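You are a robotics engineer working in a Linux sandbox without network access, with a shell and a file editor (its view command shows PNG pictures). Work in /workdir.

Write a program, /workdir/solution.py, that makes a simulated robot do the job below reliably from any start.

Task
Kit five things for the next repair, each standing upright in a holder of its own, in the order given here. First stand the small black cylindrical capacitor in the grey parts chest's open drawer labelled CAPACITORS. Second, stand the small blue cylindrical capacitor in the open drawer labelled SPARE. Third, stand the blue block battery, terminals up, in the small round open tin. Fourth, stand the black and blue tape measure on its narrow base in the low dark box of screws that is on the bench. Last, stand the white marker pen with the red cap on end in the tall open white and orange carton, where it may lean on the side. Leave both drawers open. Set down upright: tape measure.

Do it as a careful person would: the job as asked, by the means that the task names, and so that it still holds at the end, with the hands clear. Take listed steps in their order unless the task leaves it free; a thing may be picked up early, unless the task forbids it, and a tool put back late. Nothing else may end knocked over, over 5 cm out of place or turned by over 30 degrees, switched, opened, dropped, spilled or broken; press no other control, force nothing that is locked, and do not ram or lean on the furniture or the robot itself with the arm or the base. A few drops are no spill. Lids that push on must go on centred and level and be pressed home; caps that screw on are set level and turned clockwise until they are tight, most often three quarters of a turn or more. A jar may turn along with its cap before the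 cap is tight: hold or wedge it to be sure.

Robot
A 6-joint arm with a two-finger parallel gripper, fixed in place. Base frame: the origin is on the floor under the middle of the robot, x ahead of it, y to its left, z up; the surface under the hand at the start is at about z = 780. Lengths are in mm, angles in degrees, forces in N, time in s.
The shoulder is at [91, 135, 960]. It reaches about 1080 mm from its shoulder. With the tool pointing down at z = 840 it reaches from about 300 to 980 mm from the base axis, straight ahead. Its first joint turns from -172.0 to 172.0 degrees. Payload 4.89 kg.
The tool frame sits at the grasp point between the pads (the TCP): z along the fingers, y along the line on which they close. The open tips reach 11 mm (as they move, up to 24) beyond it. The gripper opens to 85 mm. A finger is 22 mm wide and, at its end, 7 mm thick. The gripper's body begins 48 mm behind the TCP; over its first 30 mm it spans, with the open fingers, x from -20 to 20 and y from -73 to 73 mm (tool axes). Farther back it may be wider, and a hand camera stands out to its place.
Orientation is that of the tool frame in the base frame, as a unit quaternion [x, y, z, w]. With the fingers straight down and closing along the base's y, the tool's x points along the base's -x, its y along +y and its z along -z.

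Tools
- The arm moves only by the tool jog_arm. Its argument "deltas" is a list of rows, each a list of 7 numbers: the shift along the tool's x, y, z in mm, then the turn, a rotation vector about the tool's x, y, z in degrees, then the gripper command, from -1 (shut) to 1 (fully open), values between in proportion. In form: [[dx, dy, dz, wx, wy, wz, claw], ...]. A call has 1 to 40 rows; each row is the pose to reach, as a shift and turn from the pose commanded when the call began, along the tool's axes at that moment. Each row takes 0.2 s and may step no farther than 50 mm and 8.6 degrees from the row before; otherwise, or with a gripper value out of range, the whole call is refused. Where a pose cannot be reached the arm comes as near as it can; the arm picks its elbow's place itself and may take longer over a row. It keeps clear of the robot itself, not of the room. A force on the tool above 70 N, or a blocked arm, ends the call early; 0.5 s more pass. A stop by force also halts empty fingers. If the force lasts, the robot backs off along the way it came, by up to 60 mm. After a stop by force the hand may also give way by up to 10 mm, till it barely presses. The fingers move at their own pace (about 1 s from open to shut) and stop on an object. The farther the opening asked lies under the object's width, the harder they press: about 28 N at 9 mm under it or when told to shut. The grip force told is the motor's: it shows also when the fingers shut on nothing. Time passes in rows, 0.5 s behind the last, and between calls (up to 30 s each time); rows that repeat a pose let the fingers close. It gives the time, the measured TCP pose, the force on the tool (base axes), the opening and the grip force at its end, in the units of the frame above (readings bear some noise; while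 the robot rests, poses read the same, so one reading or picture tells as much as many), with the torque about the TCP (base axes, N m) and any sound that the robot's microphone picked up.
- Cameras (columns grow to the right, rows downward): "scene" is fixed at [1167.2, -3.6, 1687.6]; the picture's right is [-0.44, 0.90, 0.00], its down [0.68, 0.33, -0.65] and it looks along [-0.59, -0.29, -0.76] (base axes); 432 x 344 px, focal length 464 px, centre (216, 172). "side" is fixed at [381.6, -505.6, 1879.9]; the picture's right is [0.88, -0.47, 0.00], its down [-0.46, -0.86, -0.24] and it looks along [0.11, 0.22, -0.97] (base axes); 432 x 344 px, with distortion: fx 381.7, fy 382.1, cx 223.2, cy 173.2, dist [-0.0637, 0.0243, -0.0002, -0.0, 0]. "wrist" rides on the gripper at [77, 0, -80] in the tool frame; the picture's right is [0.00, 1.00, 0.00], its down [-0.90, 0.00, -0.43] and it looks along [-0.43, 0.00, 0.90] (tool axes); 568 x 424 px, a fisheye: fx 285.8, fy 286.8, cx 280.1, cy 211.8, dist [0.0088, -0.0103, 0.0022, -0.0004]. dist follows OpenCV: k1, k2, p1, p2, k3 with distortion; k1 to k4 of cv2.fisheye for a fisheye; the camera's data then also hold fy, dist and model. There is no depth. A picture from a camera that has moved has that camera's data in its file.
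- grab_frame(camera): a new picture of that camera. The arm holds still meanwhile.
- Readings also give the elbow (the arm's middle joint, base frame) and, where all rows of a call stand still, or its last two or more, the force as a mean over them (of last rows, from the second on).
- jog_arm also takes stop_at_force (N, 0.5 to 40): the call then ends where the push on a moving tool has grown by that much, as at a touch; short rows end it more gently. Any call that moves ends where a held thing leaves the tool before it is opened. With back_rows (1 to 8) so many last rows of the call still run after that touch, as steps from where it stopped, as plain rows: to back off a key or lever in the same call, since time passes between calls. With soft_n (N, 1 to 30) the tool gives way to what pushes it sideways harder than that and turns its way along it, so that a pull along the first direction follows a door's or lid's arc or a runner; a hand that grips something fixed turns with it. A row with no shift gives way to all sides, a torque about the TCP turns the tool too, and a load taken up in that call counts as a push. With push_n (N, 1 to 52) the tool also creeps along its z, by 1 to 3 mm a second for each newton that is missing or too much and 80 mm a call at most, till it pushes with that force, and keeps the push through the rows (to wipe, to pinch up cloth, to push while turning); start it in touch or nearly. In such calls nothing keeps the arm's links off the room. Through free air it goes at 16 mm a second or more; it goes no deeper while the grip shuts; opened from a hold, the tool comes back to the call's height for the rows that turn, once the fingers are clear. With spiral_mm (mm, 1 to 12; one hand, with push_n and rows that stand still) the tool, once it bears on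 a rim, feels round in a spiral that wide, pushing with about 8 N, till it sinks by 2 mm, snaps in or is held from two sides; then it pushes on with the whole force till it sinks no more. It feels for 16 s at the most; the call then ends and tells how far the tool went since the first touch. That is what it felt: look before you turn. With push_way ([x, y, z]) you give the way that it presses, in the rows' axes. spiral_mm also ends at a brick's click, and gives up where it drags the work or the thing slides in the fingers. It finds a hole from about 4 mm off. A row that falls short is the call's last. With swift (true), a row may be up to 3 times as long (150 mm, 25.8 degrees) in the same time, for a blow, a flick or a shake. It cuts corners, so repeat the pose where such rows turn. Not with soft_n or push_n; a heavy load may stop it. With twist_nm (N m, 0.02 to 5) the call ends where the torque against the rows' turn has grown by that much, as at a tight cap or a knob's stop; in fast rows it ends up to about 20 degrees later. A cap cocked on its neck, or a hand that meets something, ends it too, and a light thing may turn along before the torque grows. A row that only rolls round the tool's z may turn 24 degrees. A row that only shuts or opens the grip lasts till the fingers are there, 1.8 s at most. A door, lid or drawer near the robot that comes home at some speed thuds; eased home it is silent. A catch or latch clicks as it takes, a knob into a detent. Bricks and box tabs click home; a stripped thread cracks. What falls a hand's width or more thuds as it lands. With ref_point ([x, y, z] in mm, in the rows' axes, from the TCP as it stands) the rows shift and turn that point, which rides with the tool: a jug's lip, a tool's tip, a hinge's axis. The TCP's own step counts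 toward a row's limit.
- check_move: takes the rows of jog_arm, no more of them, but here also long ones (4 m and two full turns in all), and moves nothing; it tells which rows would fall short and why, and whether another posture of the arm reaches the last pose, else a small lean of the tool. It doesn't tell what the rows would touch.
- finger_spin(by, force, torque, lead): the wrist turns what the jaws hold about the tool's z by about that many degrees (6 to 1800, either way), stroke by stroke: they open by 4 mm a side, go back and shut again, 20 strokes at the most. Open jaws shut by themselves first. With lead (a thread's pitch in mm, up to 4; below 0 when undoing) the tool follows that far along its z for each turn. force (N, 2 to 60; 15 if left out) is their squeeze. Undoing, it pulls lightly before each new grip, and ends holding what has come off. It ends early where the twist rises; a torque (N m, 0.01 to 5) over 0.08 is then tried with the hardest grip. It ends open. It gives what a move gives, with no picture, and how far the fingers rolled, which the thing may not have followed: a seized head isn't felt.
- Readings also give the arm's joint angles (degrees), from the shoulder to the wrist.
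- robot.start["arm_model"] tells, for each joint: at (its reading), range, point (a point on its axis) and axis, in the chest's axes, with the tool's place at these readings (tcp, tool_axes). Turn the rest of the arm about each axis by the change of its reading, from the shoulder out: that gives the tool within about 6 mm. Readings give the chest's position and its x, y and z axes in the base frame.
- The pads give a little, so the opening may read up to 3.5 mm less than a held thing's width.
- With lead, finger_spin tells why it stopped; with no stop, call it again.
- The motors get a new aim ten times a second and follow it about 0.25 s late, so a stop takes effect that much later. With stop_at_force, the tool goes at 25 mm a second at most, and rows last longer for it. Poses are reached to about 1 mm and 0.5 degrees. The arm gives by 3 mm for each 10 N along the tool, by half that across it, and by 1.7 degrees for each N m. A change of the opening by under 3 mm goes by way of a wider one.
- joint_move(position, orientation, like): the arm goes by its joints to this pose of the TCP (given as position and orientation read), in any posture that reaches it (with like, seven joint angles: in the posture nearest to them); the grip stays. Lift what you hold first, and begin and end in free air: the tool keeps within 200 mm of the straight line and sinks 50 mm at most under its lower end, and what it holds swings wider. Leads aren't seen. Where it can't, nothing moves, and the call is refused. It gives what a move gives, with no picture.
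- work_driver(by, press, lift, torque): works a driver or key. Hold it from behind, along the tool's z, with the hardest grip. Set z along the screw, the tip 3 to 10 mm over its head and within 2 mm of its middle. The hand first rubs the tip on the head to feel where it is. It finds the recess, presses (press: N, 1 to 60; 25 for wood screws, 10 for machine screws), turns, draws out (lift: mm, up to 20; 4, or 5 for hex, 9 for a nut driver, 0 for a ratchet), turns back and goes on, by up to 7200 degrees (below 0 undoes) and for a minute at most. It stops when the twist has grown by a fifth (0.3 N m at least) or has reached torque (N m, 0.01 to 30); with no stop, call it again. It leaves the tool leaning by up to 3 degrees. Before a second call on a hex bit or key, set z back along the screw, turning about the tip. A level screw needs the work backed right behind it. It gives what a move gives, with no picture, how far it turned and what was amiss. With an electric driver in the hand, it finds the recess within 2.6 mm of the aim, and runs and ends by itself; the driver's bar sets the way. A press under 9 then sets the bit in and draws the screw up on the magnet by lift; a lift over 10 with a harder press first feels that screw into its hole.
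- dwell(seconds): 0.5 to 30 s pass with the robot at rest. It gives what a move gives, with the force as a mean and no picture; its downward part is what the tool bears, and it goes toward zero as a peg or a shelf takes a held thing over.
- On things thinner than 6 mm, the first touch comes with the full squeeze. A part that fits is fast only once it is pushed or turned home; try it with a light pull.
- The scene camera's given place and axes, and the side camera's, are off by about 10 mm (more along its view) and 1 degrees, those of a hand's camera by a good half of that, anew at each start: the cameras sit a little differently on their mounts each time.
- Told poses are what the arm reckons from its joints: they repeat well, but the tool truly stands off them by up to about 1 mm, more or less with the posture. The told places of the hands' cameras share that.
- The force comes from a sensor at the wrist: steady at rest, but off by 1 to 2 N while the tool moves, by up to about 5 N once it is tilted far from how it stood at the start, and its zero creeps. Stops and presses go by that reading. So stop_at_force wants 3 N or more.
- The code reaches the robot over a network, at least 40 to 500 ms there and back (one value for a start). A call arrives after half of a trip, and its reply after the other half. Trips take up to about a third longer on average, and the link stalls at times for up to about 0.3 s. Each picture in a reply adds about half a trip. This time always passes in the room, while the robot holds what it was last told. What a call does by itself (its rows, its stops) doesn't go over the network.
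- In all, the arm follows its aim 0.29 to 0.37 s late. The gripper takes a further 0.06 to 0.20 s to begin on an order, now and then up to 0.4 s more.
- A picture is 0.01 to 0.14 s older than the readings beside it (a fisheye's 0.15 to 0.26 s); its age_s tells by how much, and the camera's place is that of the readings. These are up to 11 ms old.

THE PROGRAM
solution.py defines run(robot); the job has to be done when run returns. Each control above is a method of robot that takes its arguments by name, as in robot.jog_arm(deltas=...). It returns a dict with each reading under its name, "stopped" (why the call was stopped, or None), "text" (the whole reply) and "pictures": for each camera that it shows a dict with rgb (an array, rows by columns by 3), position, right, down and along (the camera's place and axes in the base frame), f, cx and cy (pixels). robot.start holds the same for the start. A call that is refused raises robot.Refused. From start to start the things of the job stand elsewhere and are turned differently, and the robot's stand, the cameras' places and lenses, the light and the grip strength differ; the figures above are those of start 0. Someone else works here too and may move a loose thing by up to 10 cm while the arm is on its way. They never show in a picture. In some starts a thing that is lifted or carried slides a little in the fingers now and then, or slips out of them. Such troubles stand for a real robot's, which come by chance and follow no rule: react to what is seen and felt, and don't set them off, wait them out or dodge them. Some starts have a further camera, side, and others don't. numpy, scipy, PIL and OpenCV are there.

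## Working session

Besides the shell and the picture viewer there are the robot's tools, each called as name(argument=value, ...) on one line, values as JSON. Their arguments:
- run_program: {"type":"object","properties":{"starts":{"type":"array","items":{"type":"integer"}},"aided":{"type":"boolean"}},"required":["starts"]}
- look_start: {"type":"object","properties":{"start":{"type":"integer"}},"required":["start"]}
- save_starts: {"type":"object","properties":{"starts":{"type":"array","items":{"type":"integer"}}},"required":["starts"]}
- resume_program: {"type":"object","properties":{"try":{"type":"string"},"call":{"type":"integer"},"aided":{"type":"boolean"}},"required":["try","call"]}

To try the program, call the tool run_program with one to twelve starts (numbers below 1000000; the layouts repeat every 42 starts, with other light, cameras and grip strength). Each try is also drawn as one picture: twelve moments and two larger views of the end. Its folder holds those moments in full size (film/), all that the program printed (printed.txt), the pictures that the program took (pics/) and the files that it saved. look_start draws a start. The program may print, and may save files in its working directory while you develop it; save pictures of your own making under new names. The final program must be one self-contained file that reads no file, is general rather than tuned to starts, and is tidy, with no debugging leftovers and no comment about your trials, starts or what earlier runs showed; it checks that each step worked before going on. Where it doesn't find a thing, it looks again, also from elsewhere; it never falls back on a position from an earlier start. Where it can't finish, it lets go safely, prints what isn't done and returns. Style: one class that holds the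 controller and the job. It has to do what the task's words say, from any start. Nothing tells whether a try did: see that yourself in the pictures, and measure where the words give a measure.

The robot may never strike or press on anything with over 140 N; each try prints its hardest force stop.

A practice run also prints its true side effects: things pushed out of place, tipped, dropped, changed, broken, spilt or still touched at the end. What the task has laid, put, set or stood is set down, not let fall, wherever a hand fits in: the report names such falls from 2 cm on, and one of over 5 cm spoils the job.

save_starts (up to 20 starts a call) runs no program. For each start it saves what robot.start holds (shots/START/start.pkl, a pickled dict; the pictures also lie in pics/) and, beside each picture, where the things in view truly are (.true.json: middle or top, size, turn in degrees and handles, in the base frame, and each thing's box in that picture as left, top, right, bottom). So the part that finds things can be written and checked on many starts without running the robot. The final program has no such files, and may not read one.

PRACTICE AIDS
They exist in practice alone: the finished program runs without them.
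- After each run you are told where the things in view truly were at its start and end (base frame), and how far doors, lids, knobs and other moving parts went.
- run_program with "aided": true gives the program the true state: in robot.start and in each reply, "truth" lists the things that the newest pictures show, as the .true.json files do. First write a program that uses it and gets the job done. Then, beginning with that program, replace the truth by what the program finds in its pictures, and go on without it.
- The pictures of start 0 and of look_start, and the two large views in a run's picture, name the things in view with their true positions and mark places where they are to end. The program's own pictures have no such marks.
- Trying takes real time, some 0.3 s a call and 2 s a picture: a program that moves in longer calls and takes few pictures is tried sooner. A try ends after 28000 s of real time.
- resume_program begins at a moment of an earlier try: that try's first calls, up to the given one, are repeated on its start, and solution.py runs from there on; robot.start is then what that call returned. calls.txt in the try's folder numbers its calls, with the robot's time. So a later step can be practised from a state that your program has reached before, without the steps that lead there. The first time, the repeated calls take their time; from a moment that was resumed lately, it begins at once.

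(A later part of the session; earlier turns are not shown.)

View /workdir/v/a.png

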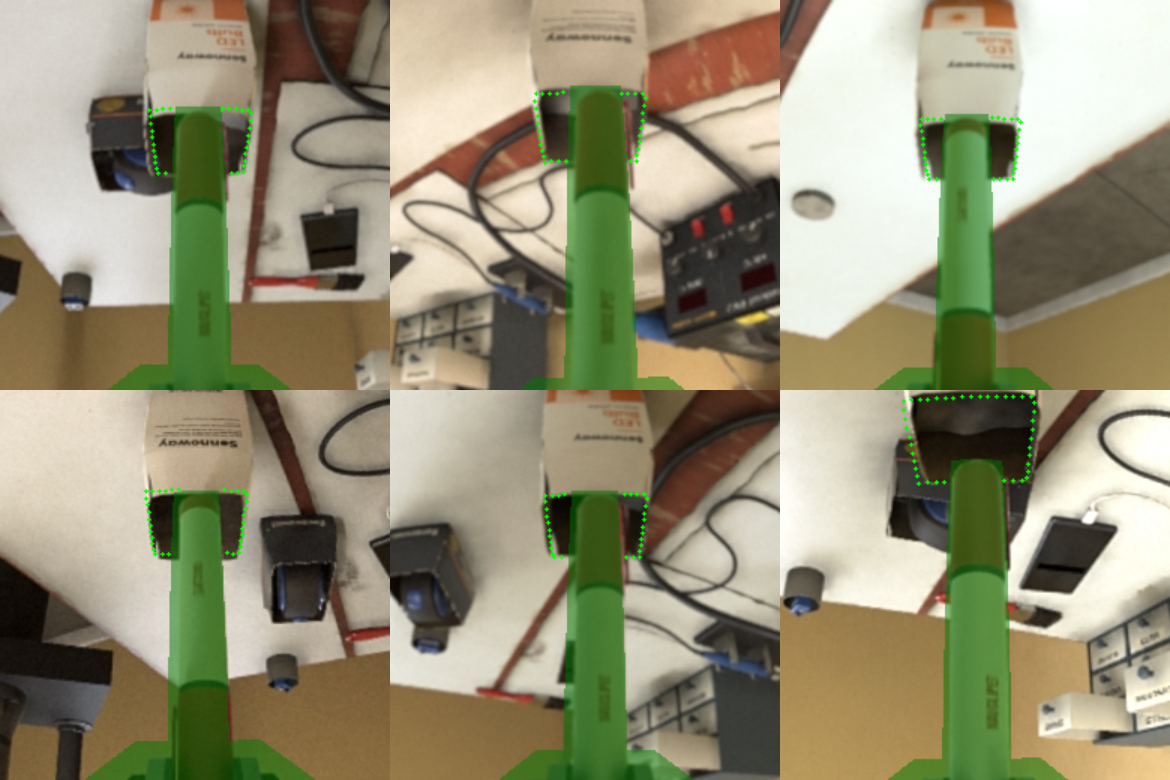

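```bash
cd /workdir && wc -l src/core.py src/tail.py && sed -n 1,380p src/core.py
```

```text
 1065 src/core.py
  143 src/tail.py
 1208 total
"""Kits five things into their holders, guided by the wrist camera and the force sensor.

Lengths are in mm and angles in degrees, in the base frame.
A pose of the hand is [x, y, z, yaw, tilt, roll]: at tilt 0 the fingers point down and the
camera looks along the heading yaw; a positive tilt swings the fingers toward that heading.
A place of a thing is [x, y, z, yaw]: the middle of its underside and the heading of its length.
The heading of a lying thing points from its foot to its top.
"""
import math
from types import SimpleNamespace as Record

import cv2
import numpy as np
from scipy.spatial.transform import Rotation

STEPS = (('black capacitor', 'CAPACITORS'), ('blue capacitor', 'SPARE'), ('battery', 'tin'),
         ('tape measure', 'screw box'), ('marker', 'carton'))
BENCH = 780.0
STRIP = 350.0
DRAWER_FLOOR = 121.0
DRAWER_RIM = 161.0
# How far someone else may move a loose thing.
STRAY = 100.0
UP = np.array([0.0, 0.0, 1.0])

# Survey stations: depth from the bench's edge, height, turn from facing the bench, tilt, roll.
STATIONS = ((170, 280, 25, -10, 0), (60, 260, -30, 0, 0), (230, 260, 0, -25, 0), (100, 280, 0, 10, 18),
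            (230, 270, 40, -25, 0), (80, 280, -40, -10, -15), (200, 260, 0, -20, 0))
# How high over an upright thing's foot the fingertips go, so that they fit its holder.
GRIP_HEIGHT = {'black capacitor': 5, 'blue capacitor': 5, 'battery': 30, 'tape measure': 41}
# How far the hand eases up and the fingers open to let go, so that they do not wedge in a narrow holder.
RELEASE = {'battery': (0, 4.5), 'marker': (4, 3.5)}
# The colour that a thing shows over its holder, and the least share of its outline that it fills.
TELLTALE = {'battery': ('blue', 0.3), 'tape measure': ('blue', 0.03), 'marker': ('red', 0.015)}


class Kitter:
    """The controller and the job. InterruptedError means 'look and try again', RuntimeError 'give up'."""

    def __init__(self, robot):
        self.robot = robot
        self.reading = robot.start
        self.pose = np.zeros(6)
        self.pose = self.measured()
        self.grip = 85.0
        self.load = None
        self.mount = np.zeros(6)
        self.bench = None
        self.things = {}
        self.shapes = self.catalogue()
        model = robot.start['arm_model']
        turning = np.any(model['axis'], axis=1)
        self.arm = Record(**{key: np.array(model[key], float)[turning] for key in ('at', 'range', 'point', 'axis')},
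                          tcp=np.array(model['tcp']), tool=np.array(model['tool_axes']).T,
                          chest=np.array(robot.start['chest position']))

    # Geometry

    @staticmethod
    def heading(yaw):
        return np.array([math.cos(math.radians(yaw)), math.sin(math.radians(yaw)), 0.0])

    @staticmethod
    def wrap(angle, period=360.0):
        return (angle + period / 2) % period - period / 2

    @staticmethod
    def axes(pose):
        return Rotation.from_euler('ZYX', [pose[3], 180 - pose[4], pose[5]], degrees=True).as_matrix()

    def frame(self, place):
        return np.array([self.heading(place[3]), self.heading(place[3] + 90), UP])

    def world(self, points, place):
        return np.asarray(points, float) @ self.frame(place) + place[:3]

    def local(self, points, place):
        return (points - place[:3]) @ self.frame(place).T

    @staticmethod
    def block(length, width, *heights):
        return np.array([(i * length / 2, j * width / 2, z) for i in (-1, 1) for j in (-1, 1) for z in heights])

    def rod(self, radius, *heights):
        return np.array([radius * self.heading(a) + z * UP for a in range(0, 360, 15) for z in heights])

    def catalogue(self):
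        """The shape of each thing in each way that it can rest.

        parts: convex outlines that are darker or redder than what lies round them; levels: heights of their edges;
        size: length, width and height; period: the turn after which it looks the same (0 if round);
        dark, blue, red: the range of the first part's mean colour; white: a part that is white.
        """
        def shape(parts, levels, size, period, dark=(0, 1), blue=(0, 1), red=(0, 0.2), white=None):
            return Record(parts=parts, levels=levels, size=np.array(size, float), period=period, white=white,
                          tones=np.array([dark, blue, red]), cue='red' if red[0] else 'dark')

        def laid(points, middle, lift):
            return points[:, [2, 1, 0]] + [-middle, 0, lift]

        block, rod = self.block, self.rod
        can, cell = rod(8, 0, 25.3), block(25.5, 17, 0, 44.5)
        arch = [(34.6 * math.cos(a), 33 + 33.3 * math.sin(a)) for a in np.linspace(0, math.pi, 13)]
        case = np.vstack([[(x, y, z) for x, z in [(-34.6, 0), (34.6, 0)] + arch for y in (-15, 15)],
                          rod(26.5, -18.6, 18.6)[:, [0, 2, 1]] + 33 * UP])
        shapes = {name: {'up': shape([can], (0, 25.3), (16, 16, 36), 0, (0.38, 1), blue),
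                         'side': shape([laid(can, 12.6, 8)], (8,), (25, 16, 16), 180, (0.45, 1), blue)}
                  for name, blue in (('black capacitor', (0, 0.04)), ('blue capacitor', (0.08, 0.6)))}
        blue = (0.3, 1)
        shapes['battery'] = {
            'up': shape([cell], (0, 44.5), (26, 17.5, 48), 180, blue=blue),
            'edge': shape([laid(cell, 22.3, 12.8)], (0, 25.5), (45, 17.5, 26), 180, blue=blue),
            'side': shape([laid(cell[:, [1, 0, 2]], 22.3, 8.5)], (0, 17), (45, 26, 17.5), 180, blue=blue)}
        shapes['tape measure'] = {
            'up': shape([case], (0, 33, 50), (72, 32, 67), 180, (0.5, 1), (0.05, 0.5)),
            'side': shape([laid(case[:, [1, 0, 2]], 33.2, 16)], (1, 31), (67, 70, 32), 360, (0.4, 1), (0.05, 0.6))}
        shapes['marker'] = {
            'side': shape([laid(rod(8.3, 22, 66), 0, 9), laid(rod(7.4, -67, -61.6), 0, 9)], (9,),
                          (135, 18, 18), 360, red=(0.55, 1), white=laid(rod(8, -60, 18), 0, 9)),
            'up': shape([block(44, 44, 120, 136)], (), (18, 18, 135), 0)}
        shapes['tin'] = {'up': shape([rod(23.6, 0, 37.7)], (0, 37.7), (48, 48, 38), 0, (0.58, 1), (0, 0.05))}
        shapes['screw box'] = {'up': shape([np.vstack([block(106, 62, 0, 28), block(98, 54, 54)])], (0, 28, 54),
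                                           (112, 72, 54), 180, (0.5, 1))}
        shapes['carton'] = {'up': shape([block(49, 49, 119)], (119,), (62, 62, 120), 90, (0.45, 1), (0, 0.05))}
        for name, height in (('tin', 51), ('screw box', 70), ('carton', 138)):
            empty = shapes[name]['up']
            shapes[name]['filled'] = shape(empty.parts, empty.levels, (*empty.size[:2], height), empty.period,
                                           (0.35, 1), red=(0, 0.4))
        shapes['chest'] = {'up': shape([block(160, 291, 166)], (166,), (160, 291, 166), 180, (0.45, 1), (0.04, 0.6))}
        shapes['knob'] = {'up': shape([laid(rod(6.4, 0, 6.4), 3.2, 134)], (134,), (7, 13, 141), 0, (0.4, 1))}
        return shapes

    def thing(self, name, rest, place):
        shape = self.shapes[name][rest]
        return Record(name=name, rest=rest, place=np.array(place, float), shape=shape, size=shape.size,
                      round=shape.period == 0, missed=False, found=-math.inf, steady=0)

    @staticmethod
    def fixture(place, size):
        return Record(place=np.array(place, float), size=np.array(size, float), round=False, shape=None, missed=False)

    def beside(self, thing, points):
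        """How far the points lie from a thing's footprint, below zero within it."""
        corner = thing.size[0] / 2 if thing.round else 0
        beyond = np.abs(self.local(points, thing.place)[..., :2]) - thing.size[:2] / 2 + corner
        return np.linalg.norm(np.maximum(beyond, 0), axis=-1) + np.minimum(beyond.max(-1), 0) - corner

    # The arm

    def measured(self):
        upright = Rotation.from_matrix(self.axes([0, 0, 0, self.pose[3], 0, 0]))
        turn = (upright.inv() * Rotation.from_quat(self.reading['orientation'])).as_euler('ZYX', degrees=True)
        return np.array([*self.reading['position'], self.pose[3] - turn[0], -turn[1], turn[2]])

    def rows(self, poses):
        back = self.axes(self.pose).T
        return [[*map(float, back @ (pose[:3] - self.pose[:3])),
                 *map(float, Rotation.from_matrix(back @ self.axes(pose)).as_rotvec(degrees=True)),
                 float(self.grip / 42.5 - 1)] for pose in poses]

    def send(self, poses, **limits):
        """Runs through the poses and tells whether the hand got there."""
        for first in range(0, len(poses), 40):
            part = poses[first:first + 40]
            self.reading = self.robot.jog_arm(deltas=self.rows(part), **limits)
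            self.pose = np.array(part[-1], float)
            error = self.measured() - self.pose
            short = bool(self.reading['stopped']) or np.linalg.norm(error[:3]) > 6
            self.pose += error * (1 if short else 0.5)
            if self.load:
                self.check_load()
            if short:
                return False
        return True

    def check_load(self):
        load = self.load
        if self.reading['opening'] < load.width - 6 or 'left the tool' in (self.reading['stopped'] or ''):
            self.load = None
            load.thing.place[:2] = (self.pose[:3] + self.axes(self.pose) @ load.cloud.mean(0))[:2]
            raise InterruptedError(f'the {load.thing.name} slipped out of the fingers')

    def move(self, *goals, pace=1.0):
        """Goes by straight, eased legs through the goals and comes to rest."""
        poses = [self.pose]
        for goal in goals:
            start = poses[-1]
            way = np.array(goal, float) - start
            rows = max(np.linalg.norm(way[:3]) / 45 / pace, np.linalg.norm(way[3:]) / 7.5)
            steps = np.ones(1) if rows < 0.3 else np.r_[0.3, 0.7, np.ones(max(math.ceil(rows) - 2, 0)), 0.7, 0.3]
            poses += [start + share * way for share in np.cumsum(steps) / steps.sum()]
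        if not self.send(poses[1:] + poses[-1:] * 2):
            raise InterruptedError('the arm did not get there')

    def creep(self, z, step=5.0, force=6.0):
        """Goes slowly up or down to a height and tells whether it met something on the way."""
        count = max(1, math.ceil(abs(z - self.pose[2]) / step))
        heights = np.linspace(self.pose[2], z, count + 1)[1:]
        return not self.send([self.at_height(self.pose, h) for h in heights], stop_at_force=force)

    def set_grip(self, opening):
        self.grip = min(opening, 85.0)
        self.send([self.pose] * 3)

    @staticmethod
    def at_height(pose, z):
        return np.r_[pose[:2], z, pose[3:]]

    def bearing(self, point):
        return math.degrees(math.atan2(point[1], point[0] - self.arm.point[0][0]))

    def links(self, pose):
        """Points on the six joints with the hand at a pose, or None where it is out of easy reach."""
        arm, wanted = self.arm, self.axes(pose)
        angles = arm.at.copy()
        angles[0] = self.bearing(pose) - 15
        angles[5] = angles[0] - pose[3]
        for _ in range(25):
            turn, shift, points, axes = np.eye(3), arm.chest, [], []
            for point, axis, angle in zip(arm.point, arm.axis, np.radians(angles - arm.at)):
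                points.append(turn @ point + shift)
                axes.append(turn @ axis)
                step = cv2.Rodrigues(axis * angle)[0]
                turn, shift = turn @ step, turn @ (point - step @ point) + shift
            tcp = turn @ arm.tcp + shift
            error = np.r_[pose[:3] - tcp, 300 * cv2.Rodrigues(wanted @ (turn @ arm.tool).T)[0].ravel()]
            if np.linalg.norm(error) < 0.5:
                free = np.all((angles > arm.range[:, 0] + 10) & (angles < arm.range[:, 1] - 8))
                return np.array(points) if free else None
            jacobian = np.hstack([np.cross(axes, tcp - np.array(points)), 300 * np.array(axes)]).T
            change = np.degrees(np.linalg.solve(jacobian.T @ jacobian + 25 * np.eye(6), jacobian.T @ error))
            angles += change * min(1, 25 / np.abs(change).max())
        return None

    # Room for the hand

    @staticmethod
    def tip(opening):
        """How far the fingertips stand beyond the TCP."""
        return math.sqrt(57.5 ** 2 - (opening / 2 - 5.7) ** 2) - 33

    def hand(self, opening):
        """Points on the fingers, the gripper's body and the camera, in the tool frame."""
        inner, tip = opening / 2, self.tip(opening)
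        outer, back = 62 + opening / 12, -63 - opening / 3.5
        finger = [(11, inner, tip), (11, inner + 7.5, tip), (11, inner + 18, tip - 24), (14, inner + 31, tip - 47),
                  (20, outer, back), (20, outer, back - 10)]
        points = [(i * x, j * y, z) for a, b in zip(finger, finger[1:]) for x, y, z in np.linspace(a, b, 4)
                  for i in (-1, 0, 1) for j in (-1, 1)]
        points += [(x, y, -60) for x in (-20, 0, 20) for y in range(-30, 31, 15)]
        points += [42 * self.heading(a) + z * UP for a in range(0, 360, 30) for z in range(-85, -290, -20)]
        points += [(x, y, z) for x in (-56, -38) for y in (-18, 0, 18) for z in (-58, -85, -112)]
        points += [(x, y, z) for x in (58, 80, 104) for y in (-18, 0, 18) for z in (-68, -90, -115)]
        return np.array(points, float)

    def burden(self):
        """Points on the hand and on what it holds."""
        return np.vstack([self.hand(self.load.width), self.load.cloud]) if self.load else self.hand(self.grip)

    def obstacles(self, skip=()):
        return [thing for thing in self.things.values()
                if not any(thing is other for other in skip) and not (self.load and thing is self.load.thing)]

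    def gap(self, points, skip=()):
        return min((np.maximum(self.beside(thing, points), points[:, 2] - thing.place[2] - thing.size[2]).min()
                    for thing in self.obstacles(skip)), default=99.0)

    def clear_height(self, start, goal):
        """The lowest height of the TCP at which hand and load pass over everything on a leg, even if it has strayed."""
        way, cloud = goal - start, self.burden()
        count = 2 + int(np.linalg.norm(way[:2]) / 20 + np.linalg.norm(way[3:]) / 10)
        points = np.vstack([cloud @ self.axes(pose).T + [*pose[:2], 0] for pose in np.linspace(start, goal, count)])
        least = np.full(len(points), BENCH + (30 if self.load else 145))
        for thing in self.obstacles():
            distance, top = self.beside(thing, points), thing.place[2] + thing.size[2]
            least = np.maximum(least, (top + 20) * (distance < 15))
            if thing.shape:
                least = np.maximum(least, (top + 10) * (distance < STRAY + 5))
        return (least - points[:, 2]).max()

    def above(self, pose):
        return self.at_height(pose, max(pose[2], self.clear_height(pose, pose)))

    def route(self, *goals):
        """Poses that lead over all things from here through the goals, each stretch no higher than it needs."""
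        stops = [self.pose]
        for goal in goals:
            stops += list(np.linspace(stops[-1], goal, 2 + int(np.linalg.norm((goal - stops[-1])[:2]) / 160))[1:])
        heights = [self.clear_height(start, end) for start, end in zip(stops, stops[1:])]
        return list(map(self.at_height, stops, np.maximum(heights[:1] + heights, heights + heights[-1:])))

    def reachable(self, poses):
        between = [pose for a, b in zip(poses, poses[1:]) for pose in np.linspace(a, b, 4)[1:]]
        return all(self.links(pose) is not None for pose in poses[:1] + between)

    def travel(self, goal):
        """Takes the hand over all things to a pose, or to above it where that lies lower."""
        z = self.clear_height(self.pose, goal)
        rise = [self.at_height(self.pose, z)] if z > self.pose[2] else []
        self.move(*rise, self.at_height(goal, max(z, goal[2])))

    def choose(self, options, opening, skip=(), accept=None):
        """The cheapest option whose pose leaves room round the hand and lies within reach."""
        ranked = []
        for option in options:
            gap = self.gap(self.hand(opening(option)) @ self.axes(option.pose).T + option.pose[:3], skip)
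            if gap > 1.5:
                ranked.append((option.cost - min(gap, 12), option))
        for _, option in sorted(ranked, key=lambda entry: entry[0]):
            joints = self.links(option.pose)
            if joints is None or self.links(self.above(option.pose)) is None:
                continue
            wrist = np.vstack([np.linspace(joints[3], joints[4], 4), np.linspace(joints[4], joints[5], 3)])
            if self.gap(wrist) > 65 and (accept is None or accept(option)):
                return option
        return None

    def yaws(self, point, step, phase=0.0):
        """The headings of the hand, a step apart, that the wrist can take at a point."""
        bearing = self.bearing(point)
        first = bearing - 180 + (phase - bearing + 180) % step
        return np.arange(first, bearing + 150, step)

    def room(self, points):
        """How far points on the bench lie from its edges and from anything on it."""
        cells = (self.local(points, self.bench.place)[..., :2] - self.bench.corner) / 4
        room = self.sample(self.bench.room, cells)
        return np.min([room] + [self.beside(thing, points) for thing in self.obstacles()], axis=0)

    def strip(self, cell):
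        """A grid over the front strip of the bench, where the loose things are."""
        return self.grid(self.bench.place, (STRIP / 2 + 10, self.bench.length / 2), cell)

    def grid(self, place, half, cell):
        x, y = np.meshgrid(*(np.arange(-h, h + cell, cell) for h in half))
        return self.world(np.dstack([x, y, 0 * x]), place)

    # Pictures

    def shoot(self):
        picture = self.robot.grab_frame(camera='wrist')['pictures']['wrist']
        return picture, self.pose.copy(), self.reading['opening']

    def look(self):
        """A new view. Loose things that it should show plainly, but does not, are marked as missed."""
        view = self.view(*self.shoot())
        for thing in self.obstacles():
            if thing.shape and self.reading['time_s'] > thing.found + 90 and self.in_sight(thing, view):
                thing.missed = self.score(thing, [view]) < 0.5
        return view

    def in_sight(self, thing, view):
        line = self.outline(view, self.world(thing.shape.parts[0], thing.place))
        if line is None or len(line.points) < 40 or np.linalg.norm(thing.place[:2] - view.eye[:2]) > 330:
            return False
        return self.gap(np.linspace(line.points[::4], view.eye, 30)[2:].reshape(-1, 3), [thing]) > 0

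    def view(self, picture, pose, opening):
        """A picture with its camera, its colour cues against the bench's white, and a mask of the fingers."""
        left, _, right = np.linalg.svd(np.array([picture['right'], picture['down'], picture['along']]).T)
        told = left @ right
        view = Record(eye=picture['position'] + told @ self.mount[:3],
                      axes=told @ Rotation.from_rotvec(self.mount[3:], degrees=True).as_matrix(),
                      centre=np.array([picture['cx'], picture['cy']]), focal=np.array([picture['f'], picture['fy']]),
                      lens=[*picture['dist'][::-1], 1], grey=cv2.cvtColor(picture['rgb'], cv2.COLOR_RGB2GRAY))
        rgb = cv2.GaussianBlur(picture['rgb'].astype(np.float32), (0, 0), 0.6)
        least = rgb.min(2)
        low, high = np.percentile(least, [80, 97])
        red, green, blue = (rgb / rgb[(least >= low) & (least <= high)].mean(0)).transpose(2, 0, 1)
        view.ink = np.clip(1 - np.minimum(red, np.minimum(green, blue)), 0, 1)
        view.blue = np.clip(2.5 * (blue - red) / (blue + red + 0.15), 0, 1)
        view.red = np.clip(2 * (red - green) / (red + green + 0.15), 0, 1)
        view.dark = np.clip(view.ink - view.red, 0, 1)
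        rows, columns = np.indices(least.shape)
        view.seen = np.float32(np.hypot(columns - picture['cx'], rows - picture['cy']) < 1.04 * picture['f'])
        inner, tip = opening / 2, self.tip(opening)
        limbs = ([(13, inner - 1.5, tip + 2), (13, inner + 9, tip + 2), (15, inner - 1.5, tip - 50),
                  (16, inner + 33, tip - 48)],
                 [(18, inner + 8, tip - 36), (18, inner + 36, tip - 44), (22, 68, -75), (22, 0, -60)])
        hidden = [np.array([(i * x, side * y, z) for x, y, z in limb for i in (-1, 1)])
```

```bash
cd /workdir && sed -n 380,760p src/core.py
```

```text
        hidden = [np.array([(i * x, side * y, z) for x, y, z in limb for i in (-1, 1)])
                  for limb in limbs for side in (-1, 1)]
        for corners in hidden + ([self.load.cloud] if self.load else []):
            points = np.linspace(corners[:, None], corners[None], 4).reshape(-1, 3) @ self.axes(pose).T + pose[:3]
            cv2.fillConvexPoly(view.seen, cv2.convexHull(np.int32(self.project(view, points))), 0)
        return view

    @staticmethod
    def project(view, points):
        ray = (points - view.eye) @ view.axes
        radius = np.hypot(ray[..., 0], ray[..., 1]) + 1e-9
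        angle = np.arctan2(radius, ray[..., 2])
        scale = angle * np.polyval(view.lens, angle ** 2) / radius
        return view.centre + view.focal * ray[..., :2] * scale[..., None]

    @staticmethod
    def rays(view, pixels):
        flat = (pixels - view.centre) / view.focal
        angle = radius = np.linalg.norm(flat, axis=1, keepdims=True) + 1e-9
        for _ in range(6):
            angle = radius / np.polyval(view.lens, angle ** 2)
        return np.hstack([flat / radius * np.sin(angle), np.cos(angle)])

    @staticmethod
    def sample(image, pixels):
        where = np.float32(pixels).reshape(-1, pixels.shape[-2], 2)
        return cv2.remap(image, where, None, cv2.INTER_LINEAR).reshape(pixels.shape[:-1])

    def least_ink(self, views, points):
        """The least ink that any view shows at the points; 1 where none sees them."""
        ink = np.ones(points.shape[:-1], np.float32)
        for view in views:
            pixels = self.project(view, points)
            ink = np.minimum(ink, np.where(self.sample(view.seen, pixels) > 0.99, self.sample(view.ink, pixels), 1))
        return ink

    def calibrate(self, views):
        """Finds how the camera sits on its mount, so that the rays to matching features meet."""
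        sift, matcher, features = cv2.SIFT_create(contrastThreshold=0.02), cv2.BFMatcher(), []
        for view in views:
            keys, codes = sift.detectAndCompute(view.grey, cv2.erode(np.uint8(view.seen), np.ones((25, 25), np.uint8)))
            features.append((self.rays(view, np.array([key.pt for key in keys])), codes))
        pairs = [(i, j, features[i][0][best.queryIdx], features[j][0][best.trainIdx])
                 for i in range(len(views)) for j in range(i) if np.linalg.norm(views[i].eye - views[j].eye) > 30
                 for best, second in matcher.knnMatch(features[i][1], features[j][1], k=2)
                 if best.distance < 0.75 * second.distance]
        if len(pairs) < 100:
            raise RuntimeError('the pictures have too little in common to set up the camera')
        first, second, rays1, rays2 = map(np.array, zip(*pairs))
        eyes, axes = np.array([view.eye for view in views]), np.array([view.axes for view in views])

        def misses(unknown):
            jitter = unknown[6:].reshape(-1, 6)
            eye = eyes + axes @ unknown[:3] + jitter[:, :3]
            turn = axes @ Rotation.from_rotvec(unknown[3:6] + jitter[:, 3:], degrees=True).as_matrix()
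            base = eye[second] - eye[first]
            ray1, ray2 = np.einsum('nij,nj->ni', turn[first], rays1), np.einsum('nij,nj->ni', turn[second], rays2)
            normal1, normal2 = np.cross(base, ray1), np.cross(base, ray2)
            return views[0].focal[0] * (normal1 * ray2).sum(1) / np.sqrt((normal1 ** 2 + normal2 ** 2).sum(1))

        spread = np.r_[7, 7, 10, [0.7] * 3, np.tile([0.5] * 3 + [0.17] * 3, len(views))]
        unknown = np.zeros(len(spread))
        for scale in (6, 4, 2, 1, 0.6, 0.5, 0.5):
            miss = misses(unknown)
            weight = (np.abs(miss) < 5 * scale) / np.hypot(scale, miss)
            slope = np.array([(misses(unknown + step) - miss) * weight / 1e-3 for step in 1e-3 * np.eye(len(spread))])
            unknown -= np.linalg.solve(slope @ slope.T + np.diag(spread ** -2.0),
                                       slope @ (miss * weight) + unknown / spread ** 2)
        self.mount += unknown[:6]

    # Finding things by their outlines

    def outline(self, view, points):
        """Points round the silhouette of a convex part that the view sees, their pixels and outward normals."""
        ray = (points - view.eye) @ view.axes
        if ray[:, 2].min() < 10:
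            return None
        corners = cv2.convexHull(np.float32(ray[:, :2] / ray[:, 2:]), returnPoints=False).ravel()
        ring = points[np.r_[corners, corners[0]]]
        run = np.r_[0, np.cumsum(np.linalg.norm(np.diff(self.project(view, ring), axis=0), axis=1))]
        stops = (np.arange(48) + 0.5) / 48 * run[-1]
        rim, ahead = (np.stack([np.interp(at, run, column) for column in ring.T], 1) for at in (stops, stops + 0.05))
        pixels = self.project(view, rim)
        along = self.project(view, ahead) - pixels
        normals = along[:, ::-1] * [1, -1] / (np.linalg.norm(along, axis=1, keepdims=True) + 1e-9)
        seen = self.sample(view.seen, pixels) > 0.99
        if seen.sum() < 12:
            return None
        return Record(view=view, points=rim[seen], pixels=pixels[seen], normals=normals[seen], middle=pixels.mean(0))

    def outlines(self, views, parts):
        return [line for view in views for part in parts if (line := self.outline(view, part))]

    def contrast(self, line, cue, reach):
        """The fall of a cue outward across an outline, at half-pixel offsets from it, and its value outside."""
        offsets = np.arange(-reach - 1.5, reach + 1.6, 0.5)[:, None]
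        cut = self.sample(getattr(line.view, cue), line.pixels[:, None] + line.normals[:, None] * offsets)
        outside = (cut[:, 4:-2] + cut[:, 5:-1] + cut[:, 6:]) / 3
        return (cut[:, :-6] + cut[:, 1:-5] + cut[:, 2:-4]) / 3 - outside, outside

    def fit(self, thing, views, spans=(5, 2, 0.6)):
        """Shifts and turns a thing until its outlines lie on the edges in the views."""
        swing = 0 if thing.round else 115 / np.linalg.norm(thing.size[:2])
        reach = 24
        for span in spans:
            lines = self.outlines(views, [self.world(part, thing.place) for part in thing.shape.parts])
            if not lines:
                return
            edges = np.clip(np.vstack([self.contrast(line, thing.shape.cue, reach)[0] for line in lines]), -0.1, 0.4)
            slopes = np.vstack([np.stack([
                ((self.project(line.view, line.points + nudge) - line.pixels) * line.normals).sum(1)
                for nudge in ([1, 0, 0], [0, 1, 0], np.cross(np.radians(UP), line.points - thing.place[:3]))], 1)
                for line in lines])
            steps = np.linspace(-span, span, 9)
            changes = np.array(np.meshgrid(steps, steps, np.unique(steps * swing))).reshape(3, -1)
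            columns = np.clip(2 * (slopes @ changes + reach), 0, 4 * reach)
            where = np.dstack([columns, np.indices(columns.shape)[0]])
            thing.place[[0, 1, 3]] += changes[:, self.sample(edges, where).mean(0).argmax()]

    def mean_inside(self, lines, cue):
        rings = np.array([0.3, 0.55, 0.8])[:, None, None]
        return np.hstack([self.sample(getattr(line.view, cue), line.middle + rings * (line.pixels - line.middle))
                          for line in lines]).mean()

    def score(self, thing, views):
        """From 0 to 1: the share of a thing's outlines that lies on edges, less for each wrong colour."""
        shape = thing.shape
        main, *others = (self.outlines(views, [self.world(part, thing.place)]) for part in shape.parts)
        if not main:
            return 0.0
        shares = []
        for line in sum(others, main):
            fall, outside = self.contrast(line, shape.cue, 1)
            shares += list(np.clip((fall / (0.16 * np.clip(1.1 - outside, 0.45, 1))).max(1), -0.3, 1))
        colour = np.array([self.mean_inside(main, cue) for cue in ('dark', 'blue', 'red')])
        wrong = np.abs(colour - np.clip(colour, *shape.tones.T)).sum()
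        if shape.white is not None and (white := self.outlines(views, [self.world(shape.white, thing.place)])):
            wrong += max(self.mean_inside(white, 'ink') - 0.42, 0)
        return max(np.mean(shares), 0) * max(1 - wrong / 0.25, 0)

    def proposals(self, shape, views, points, allowed):
        """The places on a 2 mm grid where edges and colour, seen from above, best match a shape."""
        cue = ('dark', 'blue', 'red')[np.argmax(shape.tones[:, 0] * [1, 2, 2])]
        fields = []
        for level in shape.levels:
            total = np.zeros((4, *points.shape[:2]), np.float32)
            for view in views:
                pixels = self.project(view, points + level * UP)
                down, across = np.gradient(cv2.GaussianBlur(self.sample(getattr(view, shape.cue), pixels), (0, 0), 0.7))
                norm = np.hypot(down, across) + 0.07
                seen = self.sample(view.seen, pixels) > 0.99
                total += np.array([across / norm, down / norm, self.sample(getattr(view, cue), pixels), seen]) * seen
            fields.append(total[:3] / np.maximum(total[3], 1))
        half = int(np.linalg.norm(shape.size[:2]) / 4) + 3
        best, turns = np.zeros(allowed.shape, np.float32), np.zeros(allowed.shape)
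        for turn in range(0, shape.period or 1, 6):
            edge, tones = 0, []
            for level, field in zip(shape.levels, fields):
                for part in shape.parts:
                    section = self.world(part[np.abs(part[:, 2] - level) < 0.5], [0, 0, 0, turn])[:, :2]
                    mask = np.zeros((2 * half + 1,) * 2, np.float32)
                    cv2.fillConvexPoly(mask, cv2.convexHull(np.int32(8 * section + 16 * half)), 1, shift=4)
                    down, across = np.gradient(mask)
                    edge += (cv2.filter2D(field[0], -1, across) + cv2.filter2D(field[1], -1, down)
                             ) / np.hypot(down, across).sum()
                    tones.append(cv2.filter2D(field[2], -1, mask / mask.sum()))
            match = edge * np.minimum(np.mean(tones, axis=0), 0.45) * allowed
            turns[match > best] = turn
            best = np.maximum(best, match)
        way = points[0, 1] - points[0, 0]
        places = []
        while len(places) < 16 and best.max() > 0:
            cell = np.unravel_index(best.argmax(), best.shape)
            places.append(np.r_[points[cell], math.degrees(math.atan2(way[1], way[0])) + turns[cell]])
            cv2.circle(best, (int(cell[1]), int(cell[0])), 5, 0, -1)
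        return places

    def sightings(self, name, rests, views, points, skip=()):
        """Places on a grid, off the known things, where a thing may be, with their scores, the best first."""
        allowed = np.ones(points.shape[:2], bool)
        for other in self.obstacles(skip):
            if other.shape:
                allowed &= (self.beside(other, points) > 3) | (abs(other.place[2] - points[0, 0, 2]) > 20)
        found = []
        for rest in rests:
            for place in self.proposals(self.shapes[name][rest], views, points, allowed):
                thing = self.thing(name, rest, place)
                self.fit(thing, views)
                lines = self.outlines(views, [self.world(part, thing.place) for part in thing.shape.parts])
                seen = sum(len(line.points) for line in lines) / len(thing.shape.parts)
                thing.score = self.score(thing, views) * min(seen / 38, 1)
                found.append(thing)
        return sorted(found, key=lambda thing: -thing.score)

    def around(self, point, radius):
        return self.grid(np.r_[point[:3], self.bench.place[3]], (radius, radius), 2)

    def rests(self, thing):
        """The ways in which a thing may be resting by now."""
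        return [rest for rest, shape in self.shapes[thing.name].items()
                if shape.levels and (thing.name in dict(STEPS) or rest == thing.rest)]

    def confirm(self, thing, views):
        """Refines a thing's place in new views, and tells whether it is still there.

        The more often a search has found the thing unmoved, the poorer the match may be.
        """
        same = self.thing(thing.name, thing.rest, thing.place)
        self.fit(same, views, (4, 1.5, 0.5))
        score = self.score(same, views)
        rival = self.best_sighting(thing, views, [self.around(thing.place, 45 if score > 0.7 else STRAY + 10)])
        if score + 0.25 * thing.steady < max(0.45, rival.score - 0.12):
            return False
        thing.missed = False
        if score > 0.45:
            thing.place = same.place
        return True

    def shows(self, view, points, cue):
        """The share of a convex part's silhouette that has a clear colour."""
        mask = np.zeros_like(view.seen)
        cv2.fillConvexPoly(mask, cv2.convexHull(np.int32(self.project(view, points))), 1)
        mask *= view.seen
        return (mask * (getattr(view, cue) > 0.4)).sum() / (mask.sum() + 1)

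    # The survey

    def find_bench(self, views):
        """Finds the straight edge of the white bench top that faces the robot."""
        points = self.grid([550, 0, BENCH, 0], (500, 800), 4)
        white = np.uint8(self.least_ink(views, points) < 0.3)
        white = cv2.morphologyEx(white, cv2.MORPH_OPEN, np.ones((7, 7), np.uint8))
        count, labels = cv2.connectedComponents(white)
        patches = [patch for label in range(1, count) if len(patch := points[labels == label]) > 5000]
        if not patches:
            raise RuntimeError('no bench in sight')
        top = min(patches, key=lambda patch: np.linalg.norm(patch, axis=1).min())

        def edge_length(yaw):
            depth = top @ self.heading(yaw)
            return (depth < depth.min() + 16).sum() * (depth.min() > 150)

        yaw = max(np.arange(-100, 100, 0.5), key=edge_length)
        depth, along, _ = self.local(top, np.array([0, 0, 0, yaw])).T
        front = depth.min()
        first, last = along.min() - 10, min(along.max() + 10, math.sqrt(950 ** 2 - front ** 2))
        middle = self.world([front + STRIP / 2, (first + last) / 2, BENCH], [0, 0, 0, yaw])
        self.bench = Record(place=np.r_[middle, yaw], length=last - first)

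    def station(self, along, depth, height, turn, tilt, roll=0):
        """A pose over the bench, by the distances from its right end and from its front edge."""
        point = self.world([depth - STRIP / 2, along - self.bench.length / 2, height], self.bench.place)
        return np.r_[point, self.bench.place[3] + turn, tilt, roll]

    def sweep(self, shift=0):
        """Pictures of the whole front strip, from many sides."""
        shots = []
        alongs = np.linspace(self.bench.length - 280, 110, len(STATIONS))
        for along, station in zip(alongs, np.roll(STATIONS, shift, axis=0)):
            pose = self.station(along, *station)
            if self.links(pose) is not None:
                self.travel(pose)
                shots.append(self.shoot())
        return shots

    def survey(self):
        """Finds the bench, sets up the camera, and finds the drawers, the things and their holders."""
        shots = []
        for bearing in (-60, -25, 10):
            self.travel(np.r_[480 * self.heading(bearing) + (BENCH + 380) * UP, bearing, -15, 0])
            shots.append(self.shoot())
        self.find_bench([self.view(*shot) for shot in shots])
        shots += self.sweep()
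        back = []
        for along, depth, tilt in ((110, 400, 10), (250, 430, 5)):
            self.travel(self.station(along, depth, 270, 0, tilt))
            back.append(self.shoot())
        self.calibrate([self.view(*shot) for shot in shots + back])
        views = [self.view(*shot) for shot in shots + back]
        for along in np.arange(390, self.bench.length, 140):
            if self.find_drawers(views[len(shots):]):
                break
            pose = self.station(along, 400, 280, 0, 10)
            if self.links(pose) is None:
                break
            self.travel(pose)
            views.append(self.look())
        if 'SPARE' not in self.things:
            raise RuntimeError('the two open drawers were not found')
        free = np.uint8(self.least_ink(views, self.strip(4)) < 0.35)
        self.bench.room = 4 * cv2.distanceTransform(np.pad(free, 1), cv2.DIST_L2, 5)[1:-1, 1:-1]
        self.bench.corner = self.local(self.strip(4)[0, 0], self.bench.place)[:2]
        missing = self.find_loose(views[:len(shots)])
        if missing:
            missing = self.find_loose([self.view(*shot) for shot in self.sweep(3)])
        if missing:
            raise RuntimeError('not found: ' + ', '.join(missing))

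    def find_loose(self, views):
        """Gives each loose thing its best free sighting, the surest first, and names those still missing."""
        names = [name for step in STEPS for name in step if name not in self.things]
        found = [thing for name in names
                 for thing in self.sightings(name, ['side' if name == 'marker' else 'up'], views, self.strip(2))]
        for thing in sorted(found, key=lambda thing: -thing.score):
            apart = all(self.beside(other, thing.place[:3]) > 3 and self.beside(thing, other.place[:3]) > 3
                        for other in self.obstacles() if other.shape)
            if thing.score > 0.6 and thing.name not in self.things and apart:
                self.things[thing.name] = thing
        return [name for name in names if name not in self.things]

    def find_drawers(self, views):
        """Finds the chest's top and the knobs that stand out from it, and reads the labels over them."""
        inward = self.bench.place[3]
        under = np.mean([view.eye for view in views[-2:]], axis=0) + 300 * self.heading(inward)
        chests = self.sightings('chest', ['up'], views[-2:], self.around(np.r_[under[:2], BENCH], 260))
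        if not chests or chests[0].score < 0.55:
            return False
        chest = chests[0]
        yaw = chest.place[3] = inward + self.wrap(chest.place[3] - inward, 180)
        front = np.r_[self.world([-200, 0, 0], chest.place), yaw]
        knobs = []
        for knob in self.sightings('knob', ['up'], views[-2:], self.grid(front, (40, 130), 2)):
            if knob.score > 0.55 and all(np.linalg.norm(knob.place[:2] - other.place[:2]) > 70 for other in knobs):
                knobs.append(knob)
        if len(knobs) < 2:
            return False
        places = [np.r_[self.world([66, 0, 0], np.r_[knob.place[:3], yaw]), yaw] for knob in knobs[:2]]
        short, long = sorted(places, key=lambda place: self.word_length(views[-2:], place))
        self.things['chest'] = self.fixture(chest.place, chest.size)
        for name, place in (('SPARE', short), ('CAPACITORS', long)):
            self.things[name] = self.fixture(place, (140, 88, DRAWER_FLOOR))
            for x, y, length, width in ((-58, 0, 24, 88), (0, -43, 100, 3), (0, 43, 100, 3)):
                wall = np.r_[self.world([x, y, 0], place), yaw]
                self.things[name, 'wall', y] = self.fixture(wall, (length, width, DRAWER_RIM))
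        for side in (-1, 1):
            behind = np.r_[self.world([-30, side * 680, 0], chest.place), yaw]
            self.things['back of the bench', side] = self.fixture(behind, (440, 1000, 230))
        return True

    def word_length(self, views, drawer):
        """The length of the word on a drawer's label, as a multiple of its height."""
        view = min(views, key=lambda view: abs(self.local(view.eye, drawer)[1]))
        across, up = np.meshgrid(np.arange(-34, 34, 0.5), np.arange(142, 158, 0.5))
        label = self.sample(view.ink, self.project(view, self.world(np.dstack([0 * up - 50, across, up]), drawer)))
        strokes = label - cv2.morphologyEx(label, cv2.MORPH_OPEN, np.ones((1, 15), np.uint8))
        moments = cv2.moments(np.float32(strokes > 0.35 * np.percentile(strokes, 99)))
        return math.sqrt(moments['mu20'] / (moments['mu02'] + 1e-9))

    # Looking again

    def look_round(self, point, yaws, back=50):
        """Views of a point on the bench with the camera on the given headings, as far as the arm reaches."""
        views = []
        for yaw in yaws:
            poses = [np.r_[point[:2] - off * self.heading(yaw)[:2], point[2] + 190 - off / 3, yaw, tilt, 0]
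                     for off, tilt in ((back, back / 9), (50, 0), (0, 0), (100, 15), (-40, -20))]
            pose = next((pose for pose in map(self.above, poses) if self.links(pose) is not None), None)
            if pose is not None:
                self.travel(pose)
                views.append(self.look())
        return views

    def seek(self, thing):
        """Finds a thing anew, first round its last place and then all over, and gives the views; None if in vain."""
        near = np.r_[thing.place[:2], BENCH]
        if not self.load:
            self.grip = 85.0
        yaws = self.bearing(near) + np.array([-110, -15, 80])
        views = self.look_round(near, yaws if self.pose[3] < yaws[1] else yaws[::-1])
        grounds = [self.around(near, 170)]
        for drawer in (self.things['SPARE'], self.things['CAPACITORS']):
            if 'capacitor' in thing.name and self.beside(drawer, near) < 60:
                grounds.append(self.grid(drawer.place + [0, 0, DRAWER_FLOOR, 0], (52, 44), 2))
        best = self.best_sighting(thing, views, grounds)
        if best.score < 0.7:
            wider = views + [self.view(*shot) for shot in self.sweep()]
            best = max(best, self.best_sighting(thing, wider, [self.around(near, 260), self.strip(2)]),
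                       key=lambda sighting: sighting.score)
        thing.missed, thing.found, steady = False, self.reading['time_s'], thing.steady
        if best.score < 0.55:
            return None
```

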